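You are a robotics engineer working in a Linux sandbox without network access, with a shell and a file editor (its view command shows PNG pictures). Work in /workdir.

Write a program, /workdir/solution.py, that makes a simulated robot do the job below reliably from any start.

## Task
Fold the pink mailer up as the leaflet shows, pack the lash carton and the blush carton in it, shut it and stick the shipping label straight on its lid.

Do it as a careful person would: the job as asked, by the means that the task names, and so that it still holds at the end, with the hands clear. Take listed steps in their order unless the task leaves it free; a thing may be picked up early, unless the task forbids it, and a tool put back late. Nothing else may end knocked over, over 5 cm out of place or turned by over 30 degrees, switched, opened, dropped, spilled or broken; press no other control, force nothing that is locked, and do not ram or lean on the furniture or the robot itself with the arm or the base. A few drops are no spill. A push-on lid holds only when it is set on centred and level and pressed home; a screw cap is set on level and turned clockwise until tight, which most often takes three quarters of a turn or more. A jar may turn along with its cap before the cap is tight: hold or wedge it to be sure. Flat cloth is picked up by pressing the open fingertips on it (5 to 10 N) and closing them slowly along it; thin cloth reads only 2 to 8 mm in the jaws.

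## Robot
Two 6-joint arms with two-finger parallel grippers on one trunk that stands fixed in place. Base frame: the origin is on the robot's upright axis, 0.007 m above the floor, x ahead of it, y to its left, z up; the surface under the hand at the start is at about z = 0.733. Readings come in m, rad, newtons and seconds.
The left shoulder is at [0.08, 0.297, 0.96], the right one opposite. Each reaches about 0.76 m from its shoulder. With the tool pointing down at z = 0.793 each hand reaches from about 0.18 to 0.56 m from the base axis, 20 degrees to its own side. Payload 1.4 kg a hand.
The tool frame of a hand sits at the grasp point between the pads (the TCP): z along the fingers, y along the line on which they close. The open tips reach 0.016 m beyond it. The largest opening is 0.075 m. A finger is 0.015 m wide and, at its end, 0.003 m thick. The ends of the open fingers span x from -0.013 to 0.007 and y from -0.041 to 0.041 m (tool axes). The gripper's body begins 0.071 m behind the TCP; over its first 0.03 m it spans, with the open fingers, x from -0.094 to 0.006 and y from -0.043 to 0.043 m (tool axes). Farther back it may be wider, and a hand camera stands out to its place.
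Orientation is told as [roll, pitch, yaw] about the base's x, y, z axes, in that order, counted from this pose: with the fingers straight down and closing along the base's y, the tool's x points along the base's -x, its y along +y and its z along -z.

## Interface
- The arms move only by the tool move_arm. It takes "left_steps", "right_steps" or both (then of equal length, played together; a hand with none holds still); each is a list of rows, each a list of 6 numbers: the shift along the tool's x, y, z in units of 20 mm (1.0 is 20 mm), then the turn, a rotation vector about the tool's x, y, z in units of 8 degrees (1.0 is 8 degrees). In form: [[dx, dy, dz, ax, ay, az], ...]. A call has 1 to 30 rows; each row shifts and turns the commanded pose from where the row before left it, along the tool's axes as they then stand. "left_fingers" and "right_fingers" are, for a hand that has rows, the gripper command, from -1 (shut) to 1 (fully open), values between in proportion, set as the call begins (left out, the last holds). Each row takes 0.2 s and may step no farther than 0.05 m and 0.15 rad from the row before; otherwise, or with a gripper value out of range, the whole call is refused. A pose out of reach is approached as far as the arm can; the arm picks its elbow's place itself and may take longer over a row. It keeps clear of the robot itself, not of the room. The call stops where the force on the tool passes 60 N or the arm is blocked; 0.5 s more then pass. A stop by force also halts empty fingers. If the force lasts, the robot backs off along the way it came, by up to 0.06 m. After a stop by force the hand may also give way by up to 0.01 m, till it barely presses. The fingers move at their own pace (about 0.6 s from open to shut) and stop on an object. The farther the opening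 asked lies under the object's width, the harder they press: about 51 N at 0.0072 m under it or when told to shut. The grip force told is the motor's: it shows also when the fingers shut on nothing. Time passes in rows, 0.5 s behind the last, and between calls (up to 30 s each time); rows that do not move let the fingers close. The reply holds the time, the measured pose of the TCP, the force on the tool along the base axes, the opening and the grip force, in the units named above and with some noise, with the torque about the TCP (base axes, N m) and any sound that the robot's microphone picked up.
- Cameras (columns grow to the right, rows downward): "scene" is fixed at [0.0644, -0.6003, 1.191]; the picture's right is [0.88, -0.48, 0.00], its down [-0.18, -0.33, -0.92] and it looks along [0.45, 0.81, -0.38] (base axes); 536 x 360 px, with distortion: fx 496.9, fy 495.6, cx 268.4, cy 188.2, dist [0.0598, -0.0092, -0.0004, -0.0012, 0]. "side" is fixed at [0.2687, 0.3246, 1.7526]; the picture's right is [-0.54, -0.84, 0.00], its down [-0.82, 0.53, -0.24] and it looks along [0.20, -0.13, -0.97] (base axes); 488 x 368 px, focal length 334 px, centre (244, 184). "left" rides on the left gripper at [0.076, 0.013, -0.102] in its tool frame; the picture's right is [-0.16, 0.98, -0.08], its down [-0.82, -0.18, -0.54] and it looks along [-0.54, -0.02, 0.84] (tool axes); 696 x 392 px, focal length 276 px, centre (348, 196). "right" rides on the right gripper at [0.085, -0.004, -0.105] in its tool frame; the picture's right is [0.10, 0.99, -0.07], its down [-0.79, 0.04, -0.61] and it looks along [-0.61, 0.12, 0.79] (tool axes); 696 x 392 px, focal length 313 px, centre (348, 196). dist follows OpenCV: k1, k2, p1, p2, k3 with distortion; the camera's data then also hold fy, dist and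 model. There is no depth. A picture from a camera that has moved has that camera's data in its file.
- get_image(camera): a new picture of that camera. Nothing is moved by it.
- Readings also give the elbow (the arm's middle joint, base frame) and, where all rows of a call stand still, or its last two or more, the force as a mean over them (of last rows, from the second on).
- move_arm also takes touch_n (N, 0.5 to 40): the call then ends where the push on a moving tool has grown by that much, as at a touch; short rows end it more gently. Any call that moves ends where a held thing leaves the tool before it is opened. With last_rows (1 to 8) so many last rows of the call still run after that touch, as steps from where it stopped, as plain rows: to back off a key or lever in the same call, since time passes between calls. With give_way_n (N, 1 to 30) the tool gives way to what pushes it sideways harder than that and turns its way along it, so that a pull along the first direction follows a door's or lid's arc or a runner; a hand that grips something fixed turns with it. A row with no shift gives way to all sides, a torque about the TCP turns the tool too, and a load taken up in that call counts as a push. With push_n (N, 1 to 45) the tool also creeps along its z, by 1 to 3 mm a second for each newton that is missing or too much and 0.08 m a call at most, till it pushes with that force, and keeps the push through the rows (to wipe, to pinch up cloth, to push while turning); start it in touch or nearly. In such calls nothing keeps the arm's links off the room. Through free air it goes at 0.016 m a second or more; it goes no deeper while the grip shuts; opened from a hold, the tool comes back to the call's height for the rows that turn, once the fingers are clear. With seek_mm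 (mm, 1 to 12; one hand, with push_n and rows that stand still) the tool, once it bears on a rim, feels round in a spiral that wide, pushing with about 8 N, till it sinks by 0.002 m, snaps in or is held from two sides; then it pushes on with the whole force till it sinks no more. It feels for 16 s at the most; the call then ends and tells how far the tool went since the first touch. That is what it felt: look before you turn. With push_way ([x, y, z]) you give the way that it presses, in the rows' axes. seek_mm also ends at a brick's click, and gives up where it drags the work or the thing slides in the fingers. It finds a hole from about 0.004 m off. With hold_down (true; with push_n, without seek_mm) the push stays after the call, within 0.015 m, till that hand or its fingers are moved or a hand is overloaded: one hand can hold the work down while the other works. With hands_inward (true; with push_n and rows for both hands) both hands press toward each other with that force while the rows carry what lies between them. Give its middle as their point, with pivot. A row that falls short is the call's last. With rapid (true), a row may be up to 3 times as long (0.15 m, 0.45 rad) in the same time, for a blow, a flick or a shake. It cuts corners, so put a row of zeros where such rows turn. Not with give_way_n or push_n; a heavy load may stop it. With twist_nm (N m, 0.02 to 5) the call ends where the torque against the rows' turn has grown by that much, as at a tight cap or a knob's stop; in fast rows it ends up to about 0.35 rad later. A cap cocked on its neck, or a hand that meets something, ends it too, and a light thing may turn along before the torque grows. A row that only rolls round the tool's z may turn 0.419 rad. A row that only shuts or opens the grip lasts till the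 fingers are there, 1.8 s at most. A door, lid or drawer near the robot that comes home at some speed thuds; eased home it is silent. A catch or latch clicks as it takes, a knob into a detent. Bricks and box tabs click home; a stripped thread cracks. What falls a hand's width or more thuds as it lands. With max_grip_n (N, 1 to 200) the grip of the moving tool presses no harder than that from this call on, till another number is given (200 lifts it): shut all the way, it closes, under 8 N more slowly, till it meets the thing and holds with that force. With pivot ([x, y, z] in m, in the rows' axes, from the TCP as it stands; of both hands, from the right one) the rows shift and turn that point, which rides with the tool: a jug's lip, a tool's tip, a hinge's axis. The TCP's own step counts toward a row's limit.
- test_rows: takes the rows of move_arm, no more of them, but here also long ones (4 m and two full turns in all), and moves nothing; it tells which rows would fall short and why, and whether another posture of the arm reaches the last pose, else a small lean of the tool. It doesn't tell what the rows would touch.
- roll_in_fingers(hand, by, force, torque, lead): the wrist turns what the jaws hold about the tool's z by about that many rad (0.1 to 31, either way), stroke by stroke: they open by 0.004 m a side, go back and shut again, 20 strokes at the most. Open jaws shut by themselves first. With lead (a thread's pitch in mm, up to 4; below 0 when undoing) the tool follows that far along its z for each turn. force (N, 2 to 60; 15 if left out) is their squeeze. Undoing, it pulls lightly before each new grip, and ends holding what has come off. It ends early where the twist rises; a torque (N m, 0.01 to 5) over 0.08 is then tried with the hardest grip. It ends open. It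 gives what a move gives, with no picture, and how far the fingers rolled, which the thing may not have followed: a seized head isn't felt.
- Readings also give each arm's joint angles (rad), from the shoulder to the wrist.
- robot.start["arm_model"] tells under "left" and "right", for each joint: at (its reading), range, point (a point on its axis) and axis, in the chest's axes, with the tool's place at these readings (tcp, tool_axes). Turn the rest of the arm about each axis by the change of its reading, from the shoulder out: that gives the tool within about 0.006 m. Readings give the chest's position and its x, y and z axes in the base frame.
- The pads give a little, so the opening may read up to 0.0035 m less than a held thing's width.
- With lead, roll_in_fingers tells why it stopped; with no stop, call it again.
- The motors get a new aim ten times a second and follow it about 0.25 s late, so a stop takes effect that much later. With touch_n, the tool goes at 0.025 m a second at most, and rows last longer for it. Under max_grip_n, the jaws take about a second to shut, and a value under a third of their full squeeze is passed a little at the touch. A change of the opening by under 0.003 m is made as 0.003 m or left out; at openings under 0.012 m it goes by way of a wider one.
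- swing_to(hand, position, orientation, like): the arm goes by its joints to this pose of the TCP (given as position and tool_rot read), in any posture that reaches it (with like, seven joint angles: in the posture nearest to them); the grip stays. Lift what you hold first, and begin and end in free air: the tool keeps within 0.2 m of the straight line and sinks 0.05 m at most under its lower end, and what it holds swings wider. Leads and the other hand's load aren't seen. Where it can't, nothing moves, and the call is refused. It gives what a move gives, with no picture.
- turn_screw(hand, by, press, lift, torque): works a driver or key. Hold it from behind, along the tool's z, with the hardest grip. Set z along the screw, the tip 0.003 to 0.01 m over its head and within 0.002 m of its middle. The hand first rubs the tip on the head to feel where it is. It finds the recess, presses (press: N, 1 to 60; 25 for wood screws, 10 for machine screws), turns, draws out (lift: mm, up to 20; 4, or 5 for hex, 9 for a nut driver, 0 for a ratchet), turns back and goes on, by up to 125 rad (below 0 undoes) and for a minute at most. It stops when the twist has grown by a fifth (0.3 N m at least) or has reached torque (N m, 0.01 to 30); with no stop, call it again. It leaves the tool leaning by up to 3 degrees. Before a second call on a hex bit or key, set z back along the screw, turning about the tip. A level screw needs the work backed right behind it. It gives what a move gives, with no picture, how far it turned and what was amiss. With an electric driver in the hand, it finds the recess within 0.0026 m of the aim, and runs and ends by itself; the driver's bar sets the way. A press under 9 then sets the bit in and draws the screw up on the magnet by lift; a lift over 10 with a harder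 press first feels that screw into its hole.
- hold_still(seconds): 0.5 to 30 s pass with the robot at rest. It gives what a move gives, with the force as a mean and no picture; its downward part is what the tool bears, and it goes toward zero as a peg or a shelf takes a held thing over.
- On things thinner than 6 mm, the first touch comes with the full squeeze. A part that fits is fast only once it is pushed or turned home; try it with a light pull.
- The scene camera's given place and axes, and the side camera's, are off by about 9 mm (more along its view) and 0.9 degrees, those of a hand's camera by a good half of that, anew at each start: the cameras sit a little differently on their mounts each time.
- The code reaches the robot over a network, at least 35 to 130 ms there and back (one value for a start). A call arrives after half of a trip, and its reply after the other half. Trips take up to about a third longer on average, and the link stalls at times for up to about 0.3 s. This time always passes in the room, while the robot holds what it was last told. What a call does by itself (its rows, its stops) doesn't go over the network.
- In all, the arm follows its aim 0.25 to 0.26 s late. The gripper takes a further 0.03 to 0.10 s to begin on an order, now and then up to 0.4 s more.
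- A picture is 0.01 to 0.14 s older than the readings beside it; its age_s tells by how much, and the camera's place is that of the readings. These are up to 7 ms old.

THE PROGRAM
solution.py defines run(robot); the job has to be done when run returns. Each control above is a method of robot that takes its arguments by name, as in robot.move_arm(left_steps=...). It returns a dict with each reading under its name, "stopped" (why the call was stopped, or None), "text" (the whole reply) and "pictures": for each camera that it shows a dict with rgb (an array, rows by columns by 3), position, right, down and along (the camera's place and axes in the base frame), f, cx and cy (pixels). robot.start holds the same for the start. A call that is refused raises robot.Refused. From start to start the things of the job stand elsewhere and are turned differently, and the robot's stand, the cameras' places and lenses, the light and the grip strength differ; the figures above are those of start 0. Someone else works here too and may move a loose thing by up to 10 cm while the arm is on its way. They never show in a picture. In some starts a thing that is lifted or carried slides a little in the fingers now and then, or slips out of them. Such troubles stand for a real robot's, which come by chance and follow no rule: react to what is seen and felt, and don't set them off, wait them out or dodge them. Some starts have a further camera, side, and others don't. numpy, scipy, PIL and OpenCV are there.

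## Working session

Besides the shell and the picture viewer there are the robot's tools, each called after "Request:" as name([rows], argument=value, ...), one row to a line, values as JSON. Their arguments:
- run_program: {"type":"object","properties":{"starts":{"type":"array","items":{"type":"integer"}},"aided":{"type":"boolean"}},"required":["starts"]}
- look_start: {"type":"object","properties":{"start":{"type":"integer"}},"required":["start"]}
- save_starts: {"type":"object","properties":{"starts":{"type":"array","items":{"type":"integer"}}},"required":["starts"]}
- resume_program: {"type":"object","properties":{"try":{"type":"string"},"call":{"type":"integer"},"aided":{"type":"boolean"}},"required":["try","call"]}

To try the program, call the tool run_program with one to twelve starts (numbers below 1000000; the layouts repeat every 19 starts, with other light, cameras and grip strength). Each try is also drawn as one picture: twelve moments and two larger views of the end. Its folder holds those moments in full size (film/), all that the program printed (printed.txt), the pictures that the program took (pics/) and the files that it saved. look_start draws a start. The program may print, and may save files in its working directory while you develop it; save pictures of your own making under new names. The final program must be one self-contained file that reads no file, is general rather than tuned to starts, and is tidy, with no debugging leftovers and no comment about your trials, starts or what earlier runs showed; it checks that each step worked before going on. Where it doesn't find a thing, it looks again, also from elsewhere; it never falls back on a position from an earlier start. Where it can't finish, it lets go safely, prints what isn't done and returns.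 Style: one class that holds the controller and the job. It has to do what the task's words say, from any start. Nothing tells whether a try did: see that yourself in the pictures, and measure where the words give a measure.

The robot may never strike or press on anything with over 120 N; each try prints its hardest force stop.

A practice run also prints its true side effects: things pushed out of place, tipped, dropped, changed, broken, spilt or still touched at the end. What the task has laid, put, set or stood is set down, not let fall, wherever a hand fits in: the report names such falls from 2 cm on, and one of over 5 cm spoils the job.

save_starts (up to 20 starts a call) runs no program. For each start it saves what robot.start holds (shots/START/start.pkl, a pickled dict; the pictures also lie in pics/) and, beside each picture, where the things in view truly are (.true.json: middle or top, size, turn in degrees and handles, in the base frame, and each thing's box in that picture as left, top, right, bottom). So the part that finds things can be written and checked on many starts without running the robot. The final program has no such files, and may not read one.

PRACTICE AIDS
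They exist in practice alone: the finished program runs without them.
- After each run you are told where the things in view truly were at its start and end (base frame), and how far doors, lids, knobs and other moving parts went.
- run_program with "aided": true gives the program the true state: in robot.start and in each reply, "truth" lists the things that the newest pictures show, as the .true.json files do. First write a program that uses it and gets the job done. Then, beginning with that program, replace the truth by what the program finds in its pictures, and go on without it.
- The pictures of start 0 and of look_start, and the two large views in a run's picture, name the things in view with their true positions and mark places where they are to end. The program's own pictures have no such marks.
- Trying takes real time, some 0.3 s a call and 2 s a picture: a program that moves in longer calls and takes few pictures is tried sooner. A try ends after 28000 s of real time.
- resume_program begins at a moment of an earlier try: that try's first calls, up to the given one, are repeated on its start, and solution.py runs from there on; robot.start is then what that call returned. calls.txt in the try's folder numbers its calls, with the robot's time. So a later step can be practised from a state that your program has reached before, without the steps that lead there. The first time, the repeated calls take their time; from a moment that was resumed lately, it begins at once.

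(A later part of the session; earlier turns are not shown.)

```bash
cd /workdir && wc -l src/*.py dev/*.py *.sh && cat src/a_head.py
```

```text
   307 src/a_head.py
   142 src/b_core.py
   147 src/c_calib.py
   227 src/e_fold.py
    63 src/f_lid.py
    58 dev/base0.py
     7 dev/chain.py
    91 dev/devlib.py
    15 dev/e1.py
    34 dev/e10.py
    30 dev/e11.py
    19 dev/e12.py
     6 dev/e13.py
    12 dev/e14.py
    21 dev/e15.py
     9 dev/e16.py
    24 dev/e17.py
    20 dev/e2.py
    37 dev/e3.py
    29 dev/e4.py
    27 dev/e5.py
    17 dev/e6.py
    23 dev/e7.py
    27 dev/e8.py
    19 dev/e9.py
   201 dev/e_fold_old.py
   208 dev/e_fold_v2.py
    29 dev/kin.py
     1 dev/none.py
    57 dev/vis0.py
     9 dev/x.py
     3 b.sh
     5 build.sh
     3 f.sh
     3 g.sh
     3 l.sh
     2 last.sh
     2 m.sh
  1937 total
"""Folds a roll-end mailer with two arms, packs two cartons in it, shuts it and labels it.

Lengths are in mm, forces in N and angles in rad unless a name or comment says degrees.
A pose is a 4x4 matrix. The mailer's frame lies on the table under the middle of its floor,
with x toward a side wall, y toward the lid and z up.
"""
import re

import cv2
import numpy as np
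from scipy import ndimage
from scipy.optimize import least_squares
from scipy.spatial.transform import Rotation

DEG = np.pi / 180
SIDE = {"left": 1, "right": -1}
OTHER = {"left": "right", "right": "left"}

# The arm: each joint's axis, the link behind it, its range, its motor's stiffness in N mm / rad,
# and how far it gives, unseen by the motor, for each rad that the motor gives.
AXES = (2, 1, 1, 1, 0, 2)
LINKS = np.array([[20, 0, 0], [0, 0, 264], [245, 0, 60], [0, 0, -74], [0, 0, 0], [-44, 0, -166.3]])
LOW = np.array([-2.58, -1.536, -1.536, -3.107, -1.536, -2.059])
HIGH = np.array([2.58, 2.059, 1.483, -0.035, 1.536, 2.059])
STIFFNESS = np.array([80, 80, 80, 28, 11, 10.5]) * 1e3
GIVE = np.array([0.24, 0.11, 0.04, 0.12, 0.08, 0.1])
DOWN = np.diag([-1.0, 1.0, -1.0])
TIP = np.array([0.0, 0.0, 16.0])
BASE = np.eye(4)
SLACK = np.zeros((2, 3))

# The arm's shape as rows of balls: the frame that carries a row, its first and last ball (x, y, z, radius), its count.
SHAPE = [(frame, np.linspace(first, last, count)) for frame, first, last, count in (
    (6, (0, 0, 10, 6), (-8, 0, -50, 16), 5), (6, (-12, 0, -4, 6), (-79, 0, -55, 10), 5),
    (6, (-85, -35, -67, 11), (-85, 35, -67, 11), 4), (6, (-5, -35, -67, 11), (-5, 35, -67, 11), 4),
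    (6, (-45, -33, -67, 13), (-45, 33, -67, 13), 3), (6, (-44, 0, -100, 30), (-44, 0, -166, 33), 4),
    (6, (92, 0, -115, 20), (92, 0, -115, 20), 1), (6, (65, 0, -112, 8), (0, 0, -108, 8), 4),
    (3, (20, 0, -74, 34), (64, 0, -74, 36), 3), (3, (0, -20, 0, 33), (0, 20, 0, 33), 2),
    (2, (0, 0, 40, 45), (205, 0, 60, 35), 6))]

# Poses of the left hand for calibrating on the blank: x, y, height over the table, roll, pitch, yaw.
SURVEY = ((280, 170, 200, 0, 6, -20), (330, 200, 130, -30, 0, -10), (400, 230, 140, 0, -20, -80),
          (470, 230, 130, 15, 15, -105), (370, 230, 160, -5, 5, -65), (400, 150, 140, -20, -25, 10),
          (300, 160, 130, -10, 18, 25))

# The mailer's die cut.
CARD = 2.7
HALF_OUTLINE = np.array([
    (12, -119.5), (95, -119.5), (95, -117.5), (123, -115.5), (147, -101.5), (147, -62.5), (144, -58),
    (161.3, -58), (161.3, -53.6), (168, -53.6), (229, -51.3), (229, -40), (231.5, -38), (231.5, -20),
    (229, -18), (229, 18), (231.5, 20), (231.5, 38), (229, 40), (229, 51.3), (168, 53.6), (161.3, 53.6),
    (161.3, 58), (144, 58), (147, 62.5), (147, 101.5), (123, 115.5), (95, 117.5), (91, 119.4), (87.2, 122),
    (98, 124.5), (110, 131.5), (121, 142.5), (131, 155), (140.3, 170), (140.3, 205), (87.2, 222.5),
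    (87.2, 229.2), (82, 229.2), (82, 266), (80.5, 273.7), (76.1, 280.1), (69.7, 284.5), (62, 286)])
OUTLINE = np.r_[HALF_OUTLINE, HALF_OUTLINE[::-1] * [-1, 1], [(-9, -113), (-4, -109), (4, -109), (9, -113)]]

# Its panels: the one it hangs on, the way from there, how far out its crease lies, and its corners on the blank.
PANELS = {
    "floor": (None, (0, 0), 0, [(-98.2, -56.5), (98.2, -56.5), (98.2, 56.5), (-98.2, 56.5)]),
    "front": ("floor", (0, -1), 56.5, [(95, -56.5), (-95, -56.5), (-95, -119.4), (95, -119.4)]),
    "back": ("floor", (0, 1), 56.5, [(-95, 56.5), (95, 56.5), (95, 119.4), (-95, 119.4)]),
    "lid": ("back", (0, 1), 119.4, [(-87.2, 119.4), (87.2, 119.4), (87.2, 229.2), (-87.2, 229.2)]),
    "tuck": ("lid", (0, 1), 229.2, [(-82, 229.2), (82, 229.2), (82, 270), (76, 281), (66, 286),
                                    (-66, 286), (-76, 281), (-82, 270)]),
    **{f"{side} {name}": (parent.format(side), (-sign, 0), crease, [(-sign * x, y) for x, y in corners])
       for side, sign in SIDE.items() for name, parent, crease, corners in (
           ("front ear", "front", 95, [(95, -59.5), (95, -117.5), (123, -115.5), (147, -101.5), (147, -62.5)]),
           ("back ear", "back", 95, [(95, 59.5), (95, 117.5), (123, 115.5), (147, 101.5), (147, 62.5)]),
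           ("outer", "floor", 98.2, [(98.2, -58), (98.2, 58), (161.3, 58), (161.3, -58)]),
           ("top", "{} outer", 161.3, [(161.3, -53.6), (161.3, 53.6), (168, 53.6), (168, -53.6)]),
           ("inner", "{} top", 168, [(168, -53.6), (168, 53.6), (229, 51.3), (229, -51.3)]),
           ("wing", "lid", 87.2, [(87.2, 222.5), (87.2, 122), (98, 124.5), (110, 131.5), (121, 142.5),
                                  (131, 155), (140.3, 170), (140.3, 205)]))}}


def turn(axis, angle):
    """Rotation matrix about the x, y or z axis (0, 1, 2)."""
    c, s = np.cos(angle), np.sin(angle)
    i, j = (axis + 1) % 3, (axis + 2) % 3
    rot = np.eye(3)
    rot[i, i], rot[i, j], rot[j, i], rot[j, j] = c, -s, s, c
    return rot


def from_rotvec(vec):
    return cv2.Rodrigues(np.array(vec, float))[0]


def to_rotvec(rot):
    return Rotation.from_matrix(rot).as_rotvec()


def pose(place=(0, 0, 0), rot=None):
    out = np.eye(4)
    out[:3, 3] = place
    if rot is not None:
        out[:3, :3] = rot
    return out


def nudge(six):
    """The small pose given by a shift and a rotation vector."""
    return pose(six[:3], from_rotvec(six[3:]))


def level_pose(x, y, z, yaw):
    return pose((x, y, z), turn(2, yaw))


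def yaw_of(frame):
    return np.arctan2(frame[1, 0], frame[0, 0])


def invert(frame):
    return pose(-frame[:3, :3].T @ frame[:3, 3], frame[:3, :3].T)


def carry(frame, points):
    return np.asarray(points, float) @ frame[:3, :3].T + frame[:3, 3]


def between(a, b, share):
    spin = to_rotvec(a[:3, :3].T @ b[:3, :3])
    return pose(a[:3, 3] + share * (b[:3, 3] - a[:3, 3]), a[:3, :3] @ from_rotvec(share * spin))


def unit(vec):
    vec = np.asarray(vec, float)
    return vec / (np.linalg.norm(vec, axis=-1, keepdims=True) + 1e-12)


def wrap(angle, period=2 * np.pi):
    return (angle + period / 2) % period - period / 2


def hand_rot(roll, pitch, yaw):
    """A hand's orientation from angles in degrees, counted from fingers down and closing along y."""
    return turn(2, yaw * DEG) @ turn(1, pitch * DEG) @ turn(0, roll * DEG) @ DOWN


def slant(lean, heading):
    """The direction that leans from straight down toward a heading, both in degrees."""
    return turn(2, heading * DEG) @ [np.sin(lean * DEG), 0, -np.cos(lean * DEG)]


def aimed(along, camera):
    """A hand's orientation from the way its fingers point and the side on which its camera stands."""
    along = unit(along)
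    closing = unit(np.cross(along, camera))
    return np.array([np.cross(closing, along), closing, along]).T


def spot(frame, place, rot, push=(0, 0, 0), at=None):
    """A point of a path, given in a frame: the fingertips' pose, and their force and torque for a push at a point."""
    torque = np.zeros(3) if at is None else np.cross(np.subtract(at, place), push)
    return frame @ pose(place, rot), np.array([push, torque]) @ frame[:3, :3].T


def folded(angles):
    """For each panel, the pose that takes it from the flat blank to where the creases' angles (degrees) put it."""
    frames = {"floor": BASE}
    for name, (parent, way, crease, _) in PANELS.items():
        if parent:
            rot = from_rotvec(np.array([way[1], -way[0], 0]) * angles.get(name, 0) * DEG)
            hinge = np.array([way[0] * crease, way[1] * crease, CARD / 2])
            frames[name] = frames[parent] @ pose(hinge - rot @ hinge, rot)
    return frames


def arm_frames(hand, joints):
    """The frames at the six joints, each turned by its joint, and then the tool's."""
    place, rot, frames = np.array([60.0, 300 * SIDE[hand], 960]), np.eye(3), []
    for axis, angle, link in zip(AXES, joints, LINKS):
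        rot = rot @ turn(axis, angle)
        frames.append(pose(place, rot))
        place = place + rot @ link
    return frames + [pose(place, rot @ DOWN)]


def arm_joints(hand, tool):
    """The joint angles for a tool pose, and how far they are from their limits (below 0: out of reach)."""
    rot = tool[:3, :3] @ DOWN
    wrist = tool[:3, 3] - rot @ LINKS[5] - [60, 300 * SIDE[hand], 960]
    yaw = np.arctan2(wrist[1], wrist[0])
    rest = turn(2, -yaw) @ rot
    pitch = np.arctan2(rest[0, 2], rest[2, 2])
    out, up = np.hypot(wrist[0], wrist[1]) - 20 + 74 * np.sin(pitch), wrist[2] + 74 * np.cos(pitch)
    span, upper, fore = np.hypot(out, up), 264, np.hypot(245, 60)
    shoulder = np.arctan2(out, up) - np.arccos(np.clip((upper**2 + span**2 - fore**2) / (2 * upper * span), -1, 1))
    elbow = np.arccos(np.clip((span**2 - upper**2 - fore**2) / (2 * upper * fore), -1, 1)) - np.arctan2(245, 60)
    joints = np.array([yaw, shoulder, elbow, pitch - shoulder - elbow,
                       -np.arcsin(np.clip(rest[1, 2], -1, 1)), np.arctan2(rest[1, 0], rest[1, 1])])
    return joints, min((joints - LOW).min(), (HIGH - joints).min(), (upper + fore - span) / 100)


def within_reach(hand, tip, joints):
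    """The fingertip pose nearest to tip that the arm can take from these joint angles; it gives up orientation first."""
    if arm_joints(hand, tip @ pose(-TIP))[1] >= 0.07:
        return tip

    def misfit(x):
        gap = invert(tip) @ arm_frames(hand, x)[6] @ pose(TIP)
        return np.r_[gap[:3, 3], 30 * to_rotvec(gap[:3, :3])]

    low, high = np.r_[LOW[:2] + 0.07, -1.0, LOW[3:] + 0.07], HIGH - 0.07
    fit = least_squares(misfit, np.clip(joints, low + 0.01, high - 0.01), bounds=(low, high), max_nfev=20, ftol=1e-3)
    return arm_frames(hand, fit.x)[6] @ pose(TIP)


def arm_balls(frames):
    """Balls (x, y, z, radius) that fill the hand and the forearm."""
    return np.concatenate([np.c_[carry(frames[index], row[:, :3]), row[:, 3]] for index, row in SHAPE])


def ball_gap(some, others):
    return (np.linalg.norm(some[:, None, :3] - others[:, :3], axis=2) - some[:, None, 3] - others[:, 3]).min()


def block_gap(balls, frame, half):
    """How far the nearest of the balls is from a block, given by its middle's frame and half its size."""
    beyond = np.abs(carry(invert(frame), balls[:, :3])) - half
    return (np.linalg.norm(np.maximum(beyond, 0), axis=1) + np.minimum(beyond.max(1), 0) - balls[:, 3]).min()


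def body_gap(frames):
    """How far the hand is from where the robot's own guard stops it in front of the shoulders."""
    guard = np.c_[carry(frames[6], [(-32, 0, -67), (82, 0, -120), (-44, 0, -185)]), [93, 45, 45]]
    upper_arm = np.c_[np.linspace(frames[0][:3, 3] - [0, 0, 60], frames[2][:3, 3], 8), np.full(8, 30)]
    return min(block_gap(guard, pose((0, 0, 829)), (138, 440, 21)), ball_gap(guard[:2], upper_arm))


def joint_torques(frames, point, force, torque=None):
    """The torque about each joint of a force and a torque that act at a point of the hand."""
    places = np.array([f[:3, 3] for f in frames[:6]])
    axes = np.array([f[:3, axis] for f, axis in zip(frames, AXES)])
    return np.cross(axes, point - places) @ force + (0 if torque is None else axes @ torque)


def true_tool(hand, joints, errors):
    """The tool's pose, given the joints' zero errors (6), the give of elbow and wrist (3) and a shift (3)."""
    frames = arm_frames(hand, joints)
    sag = joint_torques(frames, carry(frames[6], (-44, 0, -105)), np.array([0, 0, -0.011]))
    tool = arm_frames(hand, joints + errors[:6] + np.r_[0, 0, errors[6:9] * (sag[2:5] - [2.5, 0, 0]), 0])[6]
    tool[:3, 3] += errors[9:12]
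    return tool


def camera_pose(picture):
    u, _, v = np.linalg.svd(np.array([picture["right"], picture["down"], picture["along"]]).T)
    return pose(1000 * np.asarray(picture["position"]), u @ v)


def project(view, points, eye=None):
    """Pixels (column, row) and depths of points in a view."""
    local = carry(invert(view["eye"] if eye is None else eye), points)
    depth = np.maximum(local[..., 2], 1)
    u, v = local[..., 0] / depth, local[..., 1] / depth
    if view.get("dist") is not None:
        k1, k2, p1, p2, k3 = view["dist"]
        r = np.minimum(u * u + v * v, 1)
        gain = 1 + r * (k1 + r * (k2 + r * k3))
        u, v = u * gain + 2 * p1 * u * v + p2 * (r + 2 * u * u), v * gain + p1 * (r + 2 * v * v) + 2 * p2 * u * v
    pixels = np.stack([view["f"] * u + view["cx"] - 0.5, view.get("fy", view["f"]) * v + view["cy"] - 0.5], -1)
    return pixels, local[..., 2]


def in_view(view, pixels, depth, border=3):
    rows, cols = view["rgb"].shape[:2]
    return (depth > 15) & (pixels >= border).all(-1) & (pixels < [cols - 1 - border, rows - 1 - border]).all(-1)


def sample(image, pixels):
    """Interpolated values of an image at a 2-d array of pixels."""
    pixels = np.clip(pixels, -1e4, 1e4).astype(np.float32)
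    return cv2.remap(image, pixels[..., 0], pixels[..., 1], cv2.INTER_LINEAR, borderMode=cv2.BORDER_REPLICATE)


def along_edges(corners, step, shortest=8):
    """Points spread along a closed polygon's longer edges, and the edges' directions there."""
    points, ways = [], []
    for a, b in zip(corners, np.roll(corners, -1, 0)):
        length = np.linalg.norm(b - a)
        if length >= shortest:
            count = max(1, int(length / step))
            points += [a + (b - a) * (i + 0.5) / count for i in range(count)]
            ways += [(b - a) / length] * count
    return np.array(points), np.array(ways)


def log_pink(rgb):
    """How pink each pixel is; neither brightness nor a colour cast changes the differences."""
    return np.log(cv2.GaussianBlur(rgb.astype(np.float32), (0, 0), 0.7) + 12) @ np.float32([1, -2, 1])


def strongest_step(image, usable, pixels, normals, reach):
    """Where the image falls most steeply along each normal: offsets in pixels and heights of the steps."""
    offsets = np.arange(-reach - 3, reach + 3.01, 0.5)
    lines = pixels[:, None] + offsets[None, :, None] * normals[:, None]
    values, good = sample(image, lines), sample(usable.astype(np.float32), lines) > 0.5
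    fall = 0.65 * (values[:, 4:-8] - values[:, 8:-4] + values[:, 5:-7] - values[:, 7:-5])
    index = np.arange(len(fall))
    best = (fall * (good[:, 12:] & good[:, :-12])).argmax(1).clip(1, fall.shape[1] - 2)
    before, peak, after = (fall[index, best + i] for i in (-1, 0, 1))
    fine = ((before - after) / (before + after - 2 * peak - 1e-9) / 4).clip(-0.5, 0.5)
    return offsets[6:-6][best] + fine, peak * (good[index, best] & good[index, best + 12])
```

```bash
cd /workdir && cat src/b_core.py src/c_calib.py
```

```text
class MailerJob:
    """The controller of both arms and the job that they do."""

    def __init__(self, robot):
        self.robot = robot
        self.reading = robot.start
        self.aim = {hand: self.read_tool(hand) for hand in SIDE}
        self.errors = {hand: np.zeros(12) for hand in SIDE}
        self.trim = {hand: np.zeros(6) for hand in SIDE}
        self.goal = {hand: (self.aim[hand] @ pose(TIP), SLACK) for hand in SIDE}
        self.load = {hand: SLACK for hand in SIDE}
        pictures = robot.start["pictures"]
        self.mount = {hand: invert(self.aim[hand]) @ camera_pose(pictures[hand]) for hand in SIDE}
        self.fixed_eye = {name: camera_pose(pictures[name]) for name in pictures if name not in SIDE}
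        self.table = 740.0
        self.box = None
        self.heard = []

    # ---------------------------------------------------------------- readings

    def read_tool(self, hand):
        rot = Rotation.from_euler("xyz", self.reading[hand + "_tool_rot"]).as_matrix() @ DOWN
        return pose(1000 * np.asarray(self.reading[hand + "_position"]), rot)

    def read_joints(self, hand):
        return arm_joints(hand, self.read_tool(hand))[0]

    def tool(self, hand):
        joints = self.read_joints(hand)
        if self.goal[hand][1].any():
            joints -= GIVE * (arm_joints(hand, self.aim[hand])[0] - self.trim[hand] - joints)
        return true_tool(hand, joints, self.errors[hand])

    def tip(self, hand):
        """The pose of the point midway between the fingertips."""
        return self.tool(hand) @ pose(TIP)

    def opening(self, hand):
        return 1000 * self.reading[hand + "_gripper_width"]

    def force(self, hand):
        return np.asarray(self.reading[hand + "_wrist_force"], float)

    def look(self, camera):
        view = dict(self.robot.get_image(camera=camera)["pictures"][camera], name=camera)
        if camera in SIDE:
            view.update(joints=self.read_joints(camera), eye=self.tool(camera) @ self.mount[camera])
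        else:
            view.update(eye=self.fixed_eye[camera])
        return view

    # ---------------------------------------------------------------- motion

    def motor_joints(self, hand, tip):
        """The joint readings at which the fingertips truly have this pose."""
        wanted = tip @ pose(-TIP)
        target = arm_joints(hand, wanted)[0]
        joints = target
        for _ in range(2):
            joints = joints + target - arm_joints(hand, true_tool(hand, joints, self.errors[hand]))[0]
        return joints

    def command(self, hand, tip, push):
        """The tool pose to ask for, so that the soft arm has its fingertips at tip while they push with push."""
        possible = within_reach(hand, tip, self.read_joints(hand))
        gap = invert(tip) @ possible
        if np.linalg.norm(gap[:3, 3]) > 10 or np.linalg.norm(to_rotvec(gap[:3, :3])) > 0.5:
            raise RuntimeError(f"the {hand} hand can't reach {tip[:3, 3].round()}")
        bent(self, hand, gap)
        joints = self.motor_joints(hand, possible)
        joints += self.trim[hand] + joint_torques(arm_frames(hand, joints), tip[:3, 3], *push) * (1 + GIVE) / STIFFNESS
        return arm_frames(hand, np.clip(joints, LOW + 0.04, HIGH - 0.04))[6]

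    def move(self, fingers=None, speed=150, squeeze=None, **paths):
        """Takes the hands together through lists of (fingertip pose, push), at most at speed in mm/s.

        A hand that has no list and holds the mailer down pushes back against the other.
        """
        self.load.update({hand: path[-1][1] for hand, path in paths.items()})
        for hand in set(SIDE) - set(paths):
            if self.load[hand][0, 2] < -12:
                paths[hand] = [(self.goal[hand][0], self.load[hand] - push * [[0.8, 0.8, 0], [0, 0, 0]])
                               for _, push in paths[OTHER[hand]]]
        stops = {hand: [] for hand in paths}
        for index in range(max(map(len, paths.values()))):
            goals = {hand: path[min(index, len(path) - 1)] for hand, path in paths.items()}
            count = 1
            for hand, (tip, push) in goals.items():
                step = invert(self.goal[hand][0]) @ tip
                count = max(count, np.linalg.norm(step[:3, 3]) / (0.2 * speed),
                            np.linalg.norm(to_rotvec(step[:3, :3])) / 0.125,
                            np.linalg.norm(push[0] - self.goal[hand][1][0]) / 6)
            count = int(np.ceil(count))
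            for hand, (tip, push) in goals.items():
                start, load = self.goal[hand]
                stops[hand] += [self.command(hand, between(start, tip, i / count), load + (push - load) * i / count)
                                for i in range(1, count + 1)]
                self.goal[hand] = (tip, push)
        options = {hand + "_fingers": width / 37.5 - 1 for hand, width in (fingers or {}).items()}
        self.send(stops, options if squeeze is None else dict(options, max_grip_n=squeeze))

    def send(self, stops, options):
        """Turns commanded tool poses into rows and plays them; a call that ends as the jaws' load gives way goes on."""
        rows, served = {hand: [] for hand in stops}, []
        for index, aims in enumerate(zip(*stops.values())):
            steps = [invert(self.aim[hand]) @ aim for hand, aim in zip(stops, aims)]
            count = int(max(max(np.linalg.norm(s[:3, 3]) / 48, np.linalg.norm(to_rotvec(s[:3, :3])) / 0.147)
                            for s in steps)) + 1
            served += [index] * count
            for hand, aim, step in zip(stops, aims, steps):
                spin = to_rotvec(step[:3, :3]) / count
                rows[hand] += [np.r_[from_rotvec(-i * spin) @ step[:3, 3] / count / 20, spin / (8 * DEG)].tolist()
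                               for i in range(count)]
                self.aim[hand] = aim
        for first in range(0, len(served), 30):
            self.note(self.robot.move_arm(**{h + "_steps": r[first:first + 30] for h, r in rows.items()}, **options))
            why = self.reading["stopped"] or ("out of reach" if "out of reach" in self.reading["text"] else None)
            if why:
                self.aim.update({hand: self.read_tool(hand) for hand in stops})
                slip = re.search(r"row (\d+).*left the tool", why)
                if slip:
                    index = served[first + int(slip[1]) - 1]
                    return self.send({hand: aims[index:] for hand, aims in stops.items()}, options)
                for hand in stops:
                    self.goal[hand], self.trim[hand], self.load[hand] = (self.tip(hand), SLACK), np.zeros(6), SLACK
                raise RuntimeError(f"a move fell short ({why})")

    def note(self, reply):
        self.reading = reply
        self.heard += [line for line in reply["text"].splitlines() if "click" in line or "thud" in line]

    def settle(self, *hands, within=1.0):
        """In free air, corrects the commands for what friction and weight keep the hands from their goals."""
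        for _ in range(3):
            off = [h for h in hands if np.linalg.norm(self.tip(h)[:3, 3] - self.goal[h][0][:3, 3]) > within]
            if not off:
                break
            for hand in off:
                miss = self.motor_joints(hand, self.goal[hand][0]) - self.read_joints(hand)
                self.trim[hand] = np.clip(self.trim[hand] + 0.8 * miss, -0.04, 0.04)
            self.move(**{hand: [self.goal[hand]] for hand in off})

    # ---------------------------------------------------------------- finding the blank, calibrating on it

    def top_view(self, view, image, height, scale=5):
        """An image laid out on a level plane: rows run along base x from 0, columns along y from -800."""
        x, y = np.mgrid[0:1000:scale, -800:800:scale]
        pixels, depth = project(view, np.stack([x, y, np.full(x.shape, height)], -1))
        return sample(image, pixels), in_view(view, pixels, depth)

    def spot_blank(self, view):
        """The pose at which the flat blank's shape best fits a view, and the contrast of that fit."""
        pink, seen = self.top_view(view, log_pink(view["rgb"]), self.table)
        seen &= self.top_view(view, view["rgb"].max(2), self.table)[0] > 90
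        if not seen.any():
            return np.eye(4), 0.0
        pink = (np.clip(pink - np.percentile(pink[seen], 30), 0, 0.4) - 0.17) * seen
        best = (-np.inf, None, None)
        for yaw in np.arange(0, 360, 4) * DEG:
            inside = np.zeros((141, 141), np.uint8)
            corners = OUTLINE @ turn(2, yaw)[:2, :2].T / 5 + 70
            cv2.fillPoly(inside, [np.int32(corners[:, ::-1] * 16)], 1, shift=4)
            shape = 1.5 * inside - 0.5 * cv2.dilate(inside, np.ones((9, 9), np.uint8))
            score = cv2.filter2D(np.float32(pink), -1, np.float32(shape), borderType=cv2.BORDER_CONSTANT)
            if score.max() > best[0]:
                best = (score.max(), np.unravel_index(score.argmax(), score.shape), yaw)
        score, (row, col), yaw = best
        return level_pose(5 * row, 5 * col - 800, self.table, yaw), score / inside.sum()

    def trace_blank(self, view, blank, reaches=(30, 18, 10, 6, 4, 3)):
        """Follows the flat blank's outline in a view.

        Gives the camera's pose in the blank's frame, with a matrix that weighs small changes of it, or None.
        """
        points, ways = along_edges(np.c_[OUTLINE, np.full(len(OUTLINE), CARD)], 4)
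        start, shift = invert(blank) @ view["eye"], np.zeros(6)
        scale = np.array([1, 1, 1, 0.004, 0.004, 0.004])
        pink, lit = log_pink(view["rgb"]), view["rgb"].max(2) > 80
        for reach in reaches:
            eye = start @ nudge(shift * scale)
            pixels, depth = project(view, points, eye)
            normals = unit(project(view, points + ways, eye)[0] - pixels)[:, ::-1] * [-1, 1]
            offset, height = strongest_step(pink, lit, pixels, normals, reach)
            found = in_view(view, pixels, depth) & (height > 0.12)
            if found.sum() < 90:
                return None
            targets, across = (pixels + offset[:, None] * normals)[found], normals[found]

            def misfit(x):
                moved = project(view, points[found], start @ nudge(x * scale))[0]
                return np.r_[((moved - targets) * across).sum(1) / max(0.5, reach / 6), x / 30]

            fit = least_squares(misfit, shift, loss="cauchy", max_nfev=15)
            shift = fit.x
            if reach == 6:
                bench = np.median(sample(view["rgb"], (targets + 5 * across)[None])[0], 0)
                pink = cv2.GaussianBlur(np.float32(view["rgb"] @ ([1, -2, 1] / bench)), (0, 0), 0.7)
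        if (np.abs(fit.fun) < 1.5).sum() < max(90, 0.65 * found.sum()):
            return None
        spread = np.linalg.inv(fit.jac.T @ fit.jac) * 9 + np.eye(6) * 0.5
        return start @ nudge(shift * scale), np.linalg.cholesky(np.linalg.inv(spread)).T / scale

    def finger_ends(self, hand, views):
        """The open fingers' ends: their places in the tool's frame and their pixels in the hand's camera."""
        light = np.max([view["rgb"].mean(2) for view in views], 0).astype(np.float32)
        ends, pixels = [], []
        for side in (-1, 1):
            end = np.array([6.3, side * (self.opening(hand) / 2 + 1.4), 15.5])
            guess, root = project(views[0], [end, end - [6, 0, 20]], self.mount[hand])[0]
            ahead = unit(guess - root)
            u, v = np.mgrid[-45:30:0.25, -35:35:0.25]
            patch = guess + u[..., None] * ahead + v[..., None] * ahead[::-1] * [-1, 1]
            values = sample(light, patch)
            labels, count = ndimage.label(values < (np.percentile(values, 1) + np.median(values)) / 2)
            if count:
                finger = labels == 1 + np.argmax(np.bincount(labels.ravel())[1:])
                far = u[finger].max()
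                ends.append(end)
                pixels.append(guess + far * ahead + v[finger & (u > far - 2)].mean() * ahead[::-1] * [-1, 1])
        return np.array(ends), np.array(pixels)

    def solve_arms(self, sights, fingers):
        """Fits both arms' errors, the hand cameras' mounts and the blank's pose to the traced views."""
        prior = np.r_[np.array([0.6, 0.8, 0.8, 2, 1, 3, 0.2, 0.5, 0.5]) * DEG, 2, 2, 2, 4, 4, 4, [0.5 * DEG] * 3]
        usual = np.r_[np.zeros(6), np.array([0.1, 0.7, 0.7]) * DEG, np.zeros(9)]
        start = self.box

        def unpack(x):
            arms = {hand: usual + prior * part for hand, part in zip(SIDE, x[4:].reshape(2, -1))}
            return start @ level_pose(*x[:3], x[3] / 200), arms

        def misfit(x):
            blank, arms = unpack(x)
            out = [x[4:]]
            for hand, values in arms.items():
                mount = self.mount[hand] @ nudge(values[12:])
                for view, (eye, weights) in sights[hand]:
                    gap = invert(blank @ eye) @ true_tool(hand, view["joints"], values[:12]) @ mount
                    out.append(weights @ np.r_[gap[:3, 3], to_rotvec(gap[:3, :3])])
                ends, pixels = fingers[hand]
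                out.append((project(view, ends, mount)[0] - pixels).ravel() / 0.5)
            return np.concatenate(out)

        fit = least_squares(misfit, np.zeros(40), max_nfev=6)
        fit = least_squares(misfit, fit.x, loss="soft_l1", f_scale=2, max_nfev=8)
        self.box, arms = unpack(fit.x)
        self.table = self.box[2, 3]
        for hand, values in arms.items():
            self.errors[hand], self.mount[hand] = values[:12], self.mount[hand] @ nudge(values[12:])
            joints = arm_joints(hand, self.aim[hand])[0] - self.trim[hand]
            self.goal[hand] = (true_tool(hand, joints, self.errors[hand]) @ pose(TIP), SLACK)
        return fit

    def hover(self, hand, x, y, height, roll=0, pitch=0, yaw=0, middle=0.0):
        """A path point over the table, given for the left hand and mirrored about y = middle for the right."""
        side = SIDE[hand]
        return spot(BASE, (x, middle + side * y, self.table + height), hand_rot(side * roll, pitch, side * yaw))

    def calibrate(self):
        """Looks at the flat blank from several poses of each hand and calibrates arms and cameras on it."""
        blank, contrast = self.spot_blank(self.look("scene"))
        middle = np.clip(blank[1, 3], -100, 130) if contrast > 0.1 else 0.0
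        views, sights = {hand: [] for hand in SIDE}, {hand: [] for hand in SIDE}
        for sideways in (middle, middle - 80 * np.sign(middle + 0.1)):
            for place in SURVEY:
                self.move(fingers={hand: 75 for hand in SIDE}, speed=220,
                          **{hand: [self.hover(hand, *place, middle=sideways)] for hand in SIDE})
                for hand in SIDE:
                    view = self.look(hand)
                    views[hand].append(view)
                    blank, contrast = self.spot_blank(view)
                    traced = self.trace_blank(view, blank) if contrast > 0.07 else None
                    if traced:
                        sights[hand].append((view, traced))
            guesses = np.array([view["eye"] @ invert(eye) for hand in SIDE for view, (eye, _) in sights[hand]])
            if len(guesses):
                ends = guesses[:, :3] @ [0, 250, 0, 1]
                typical = guesses[np.linalg.norm(ends[:, None] - ends, axis=2).sum(1).argmin()]
                self.box = level_pose(*typical[:3, 3], yaw_of(typical))
                for hand in SIDE:
                    sights[hand] = [(view, traced) for view, traced in sights[hand] if np.linalg.norm(
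                        (self.box @ traced[0] - view["eye"])[:3, 3]) < 60]
            if min(map(len, sights.values())) >= 5:
                break
        else:
            raise RuntimeError("the flat mailer was not found")
        self.fit = self.solve_arms(sights, {hand: self.finger_ends(hand, views[hand]) for hand in SIDE})
        self.sights = [len(s) for s in sights.values()]
```

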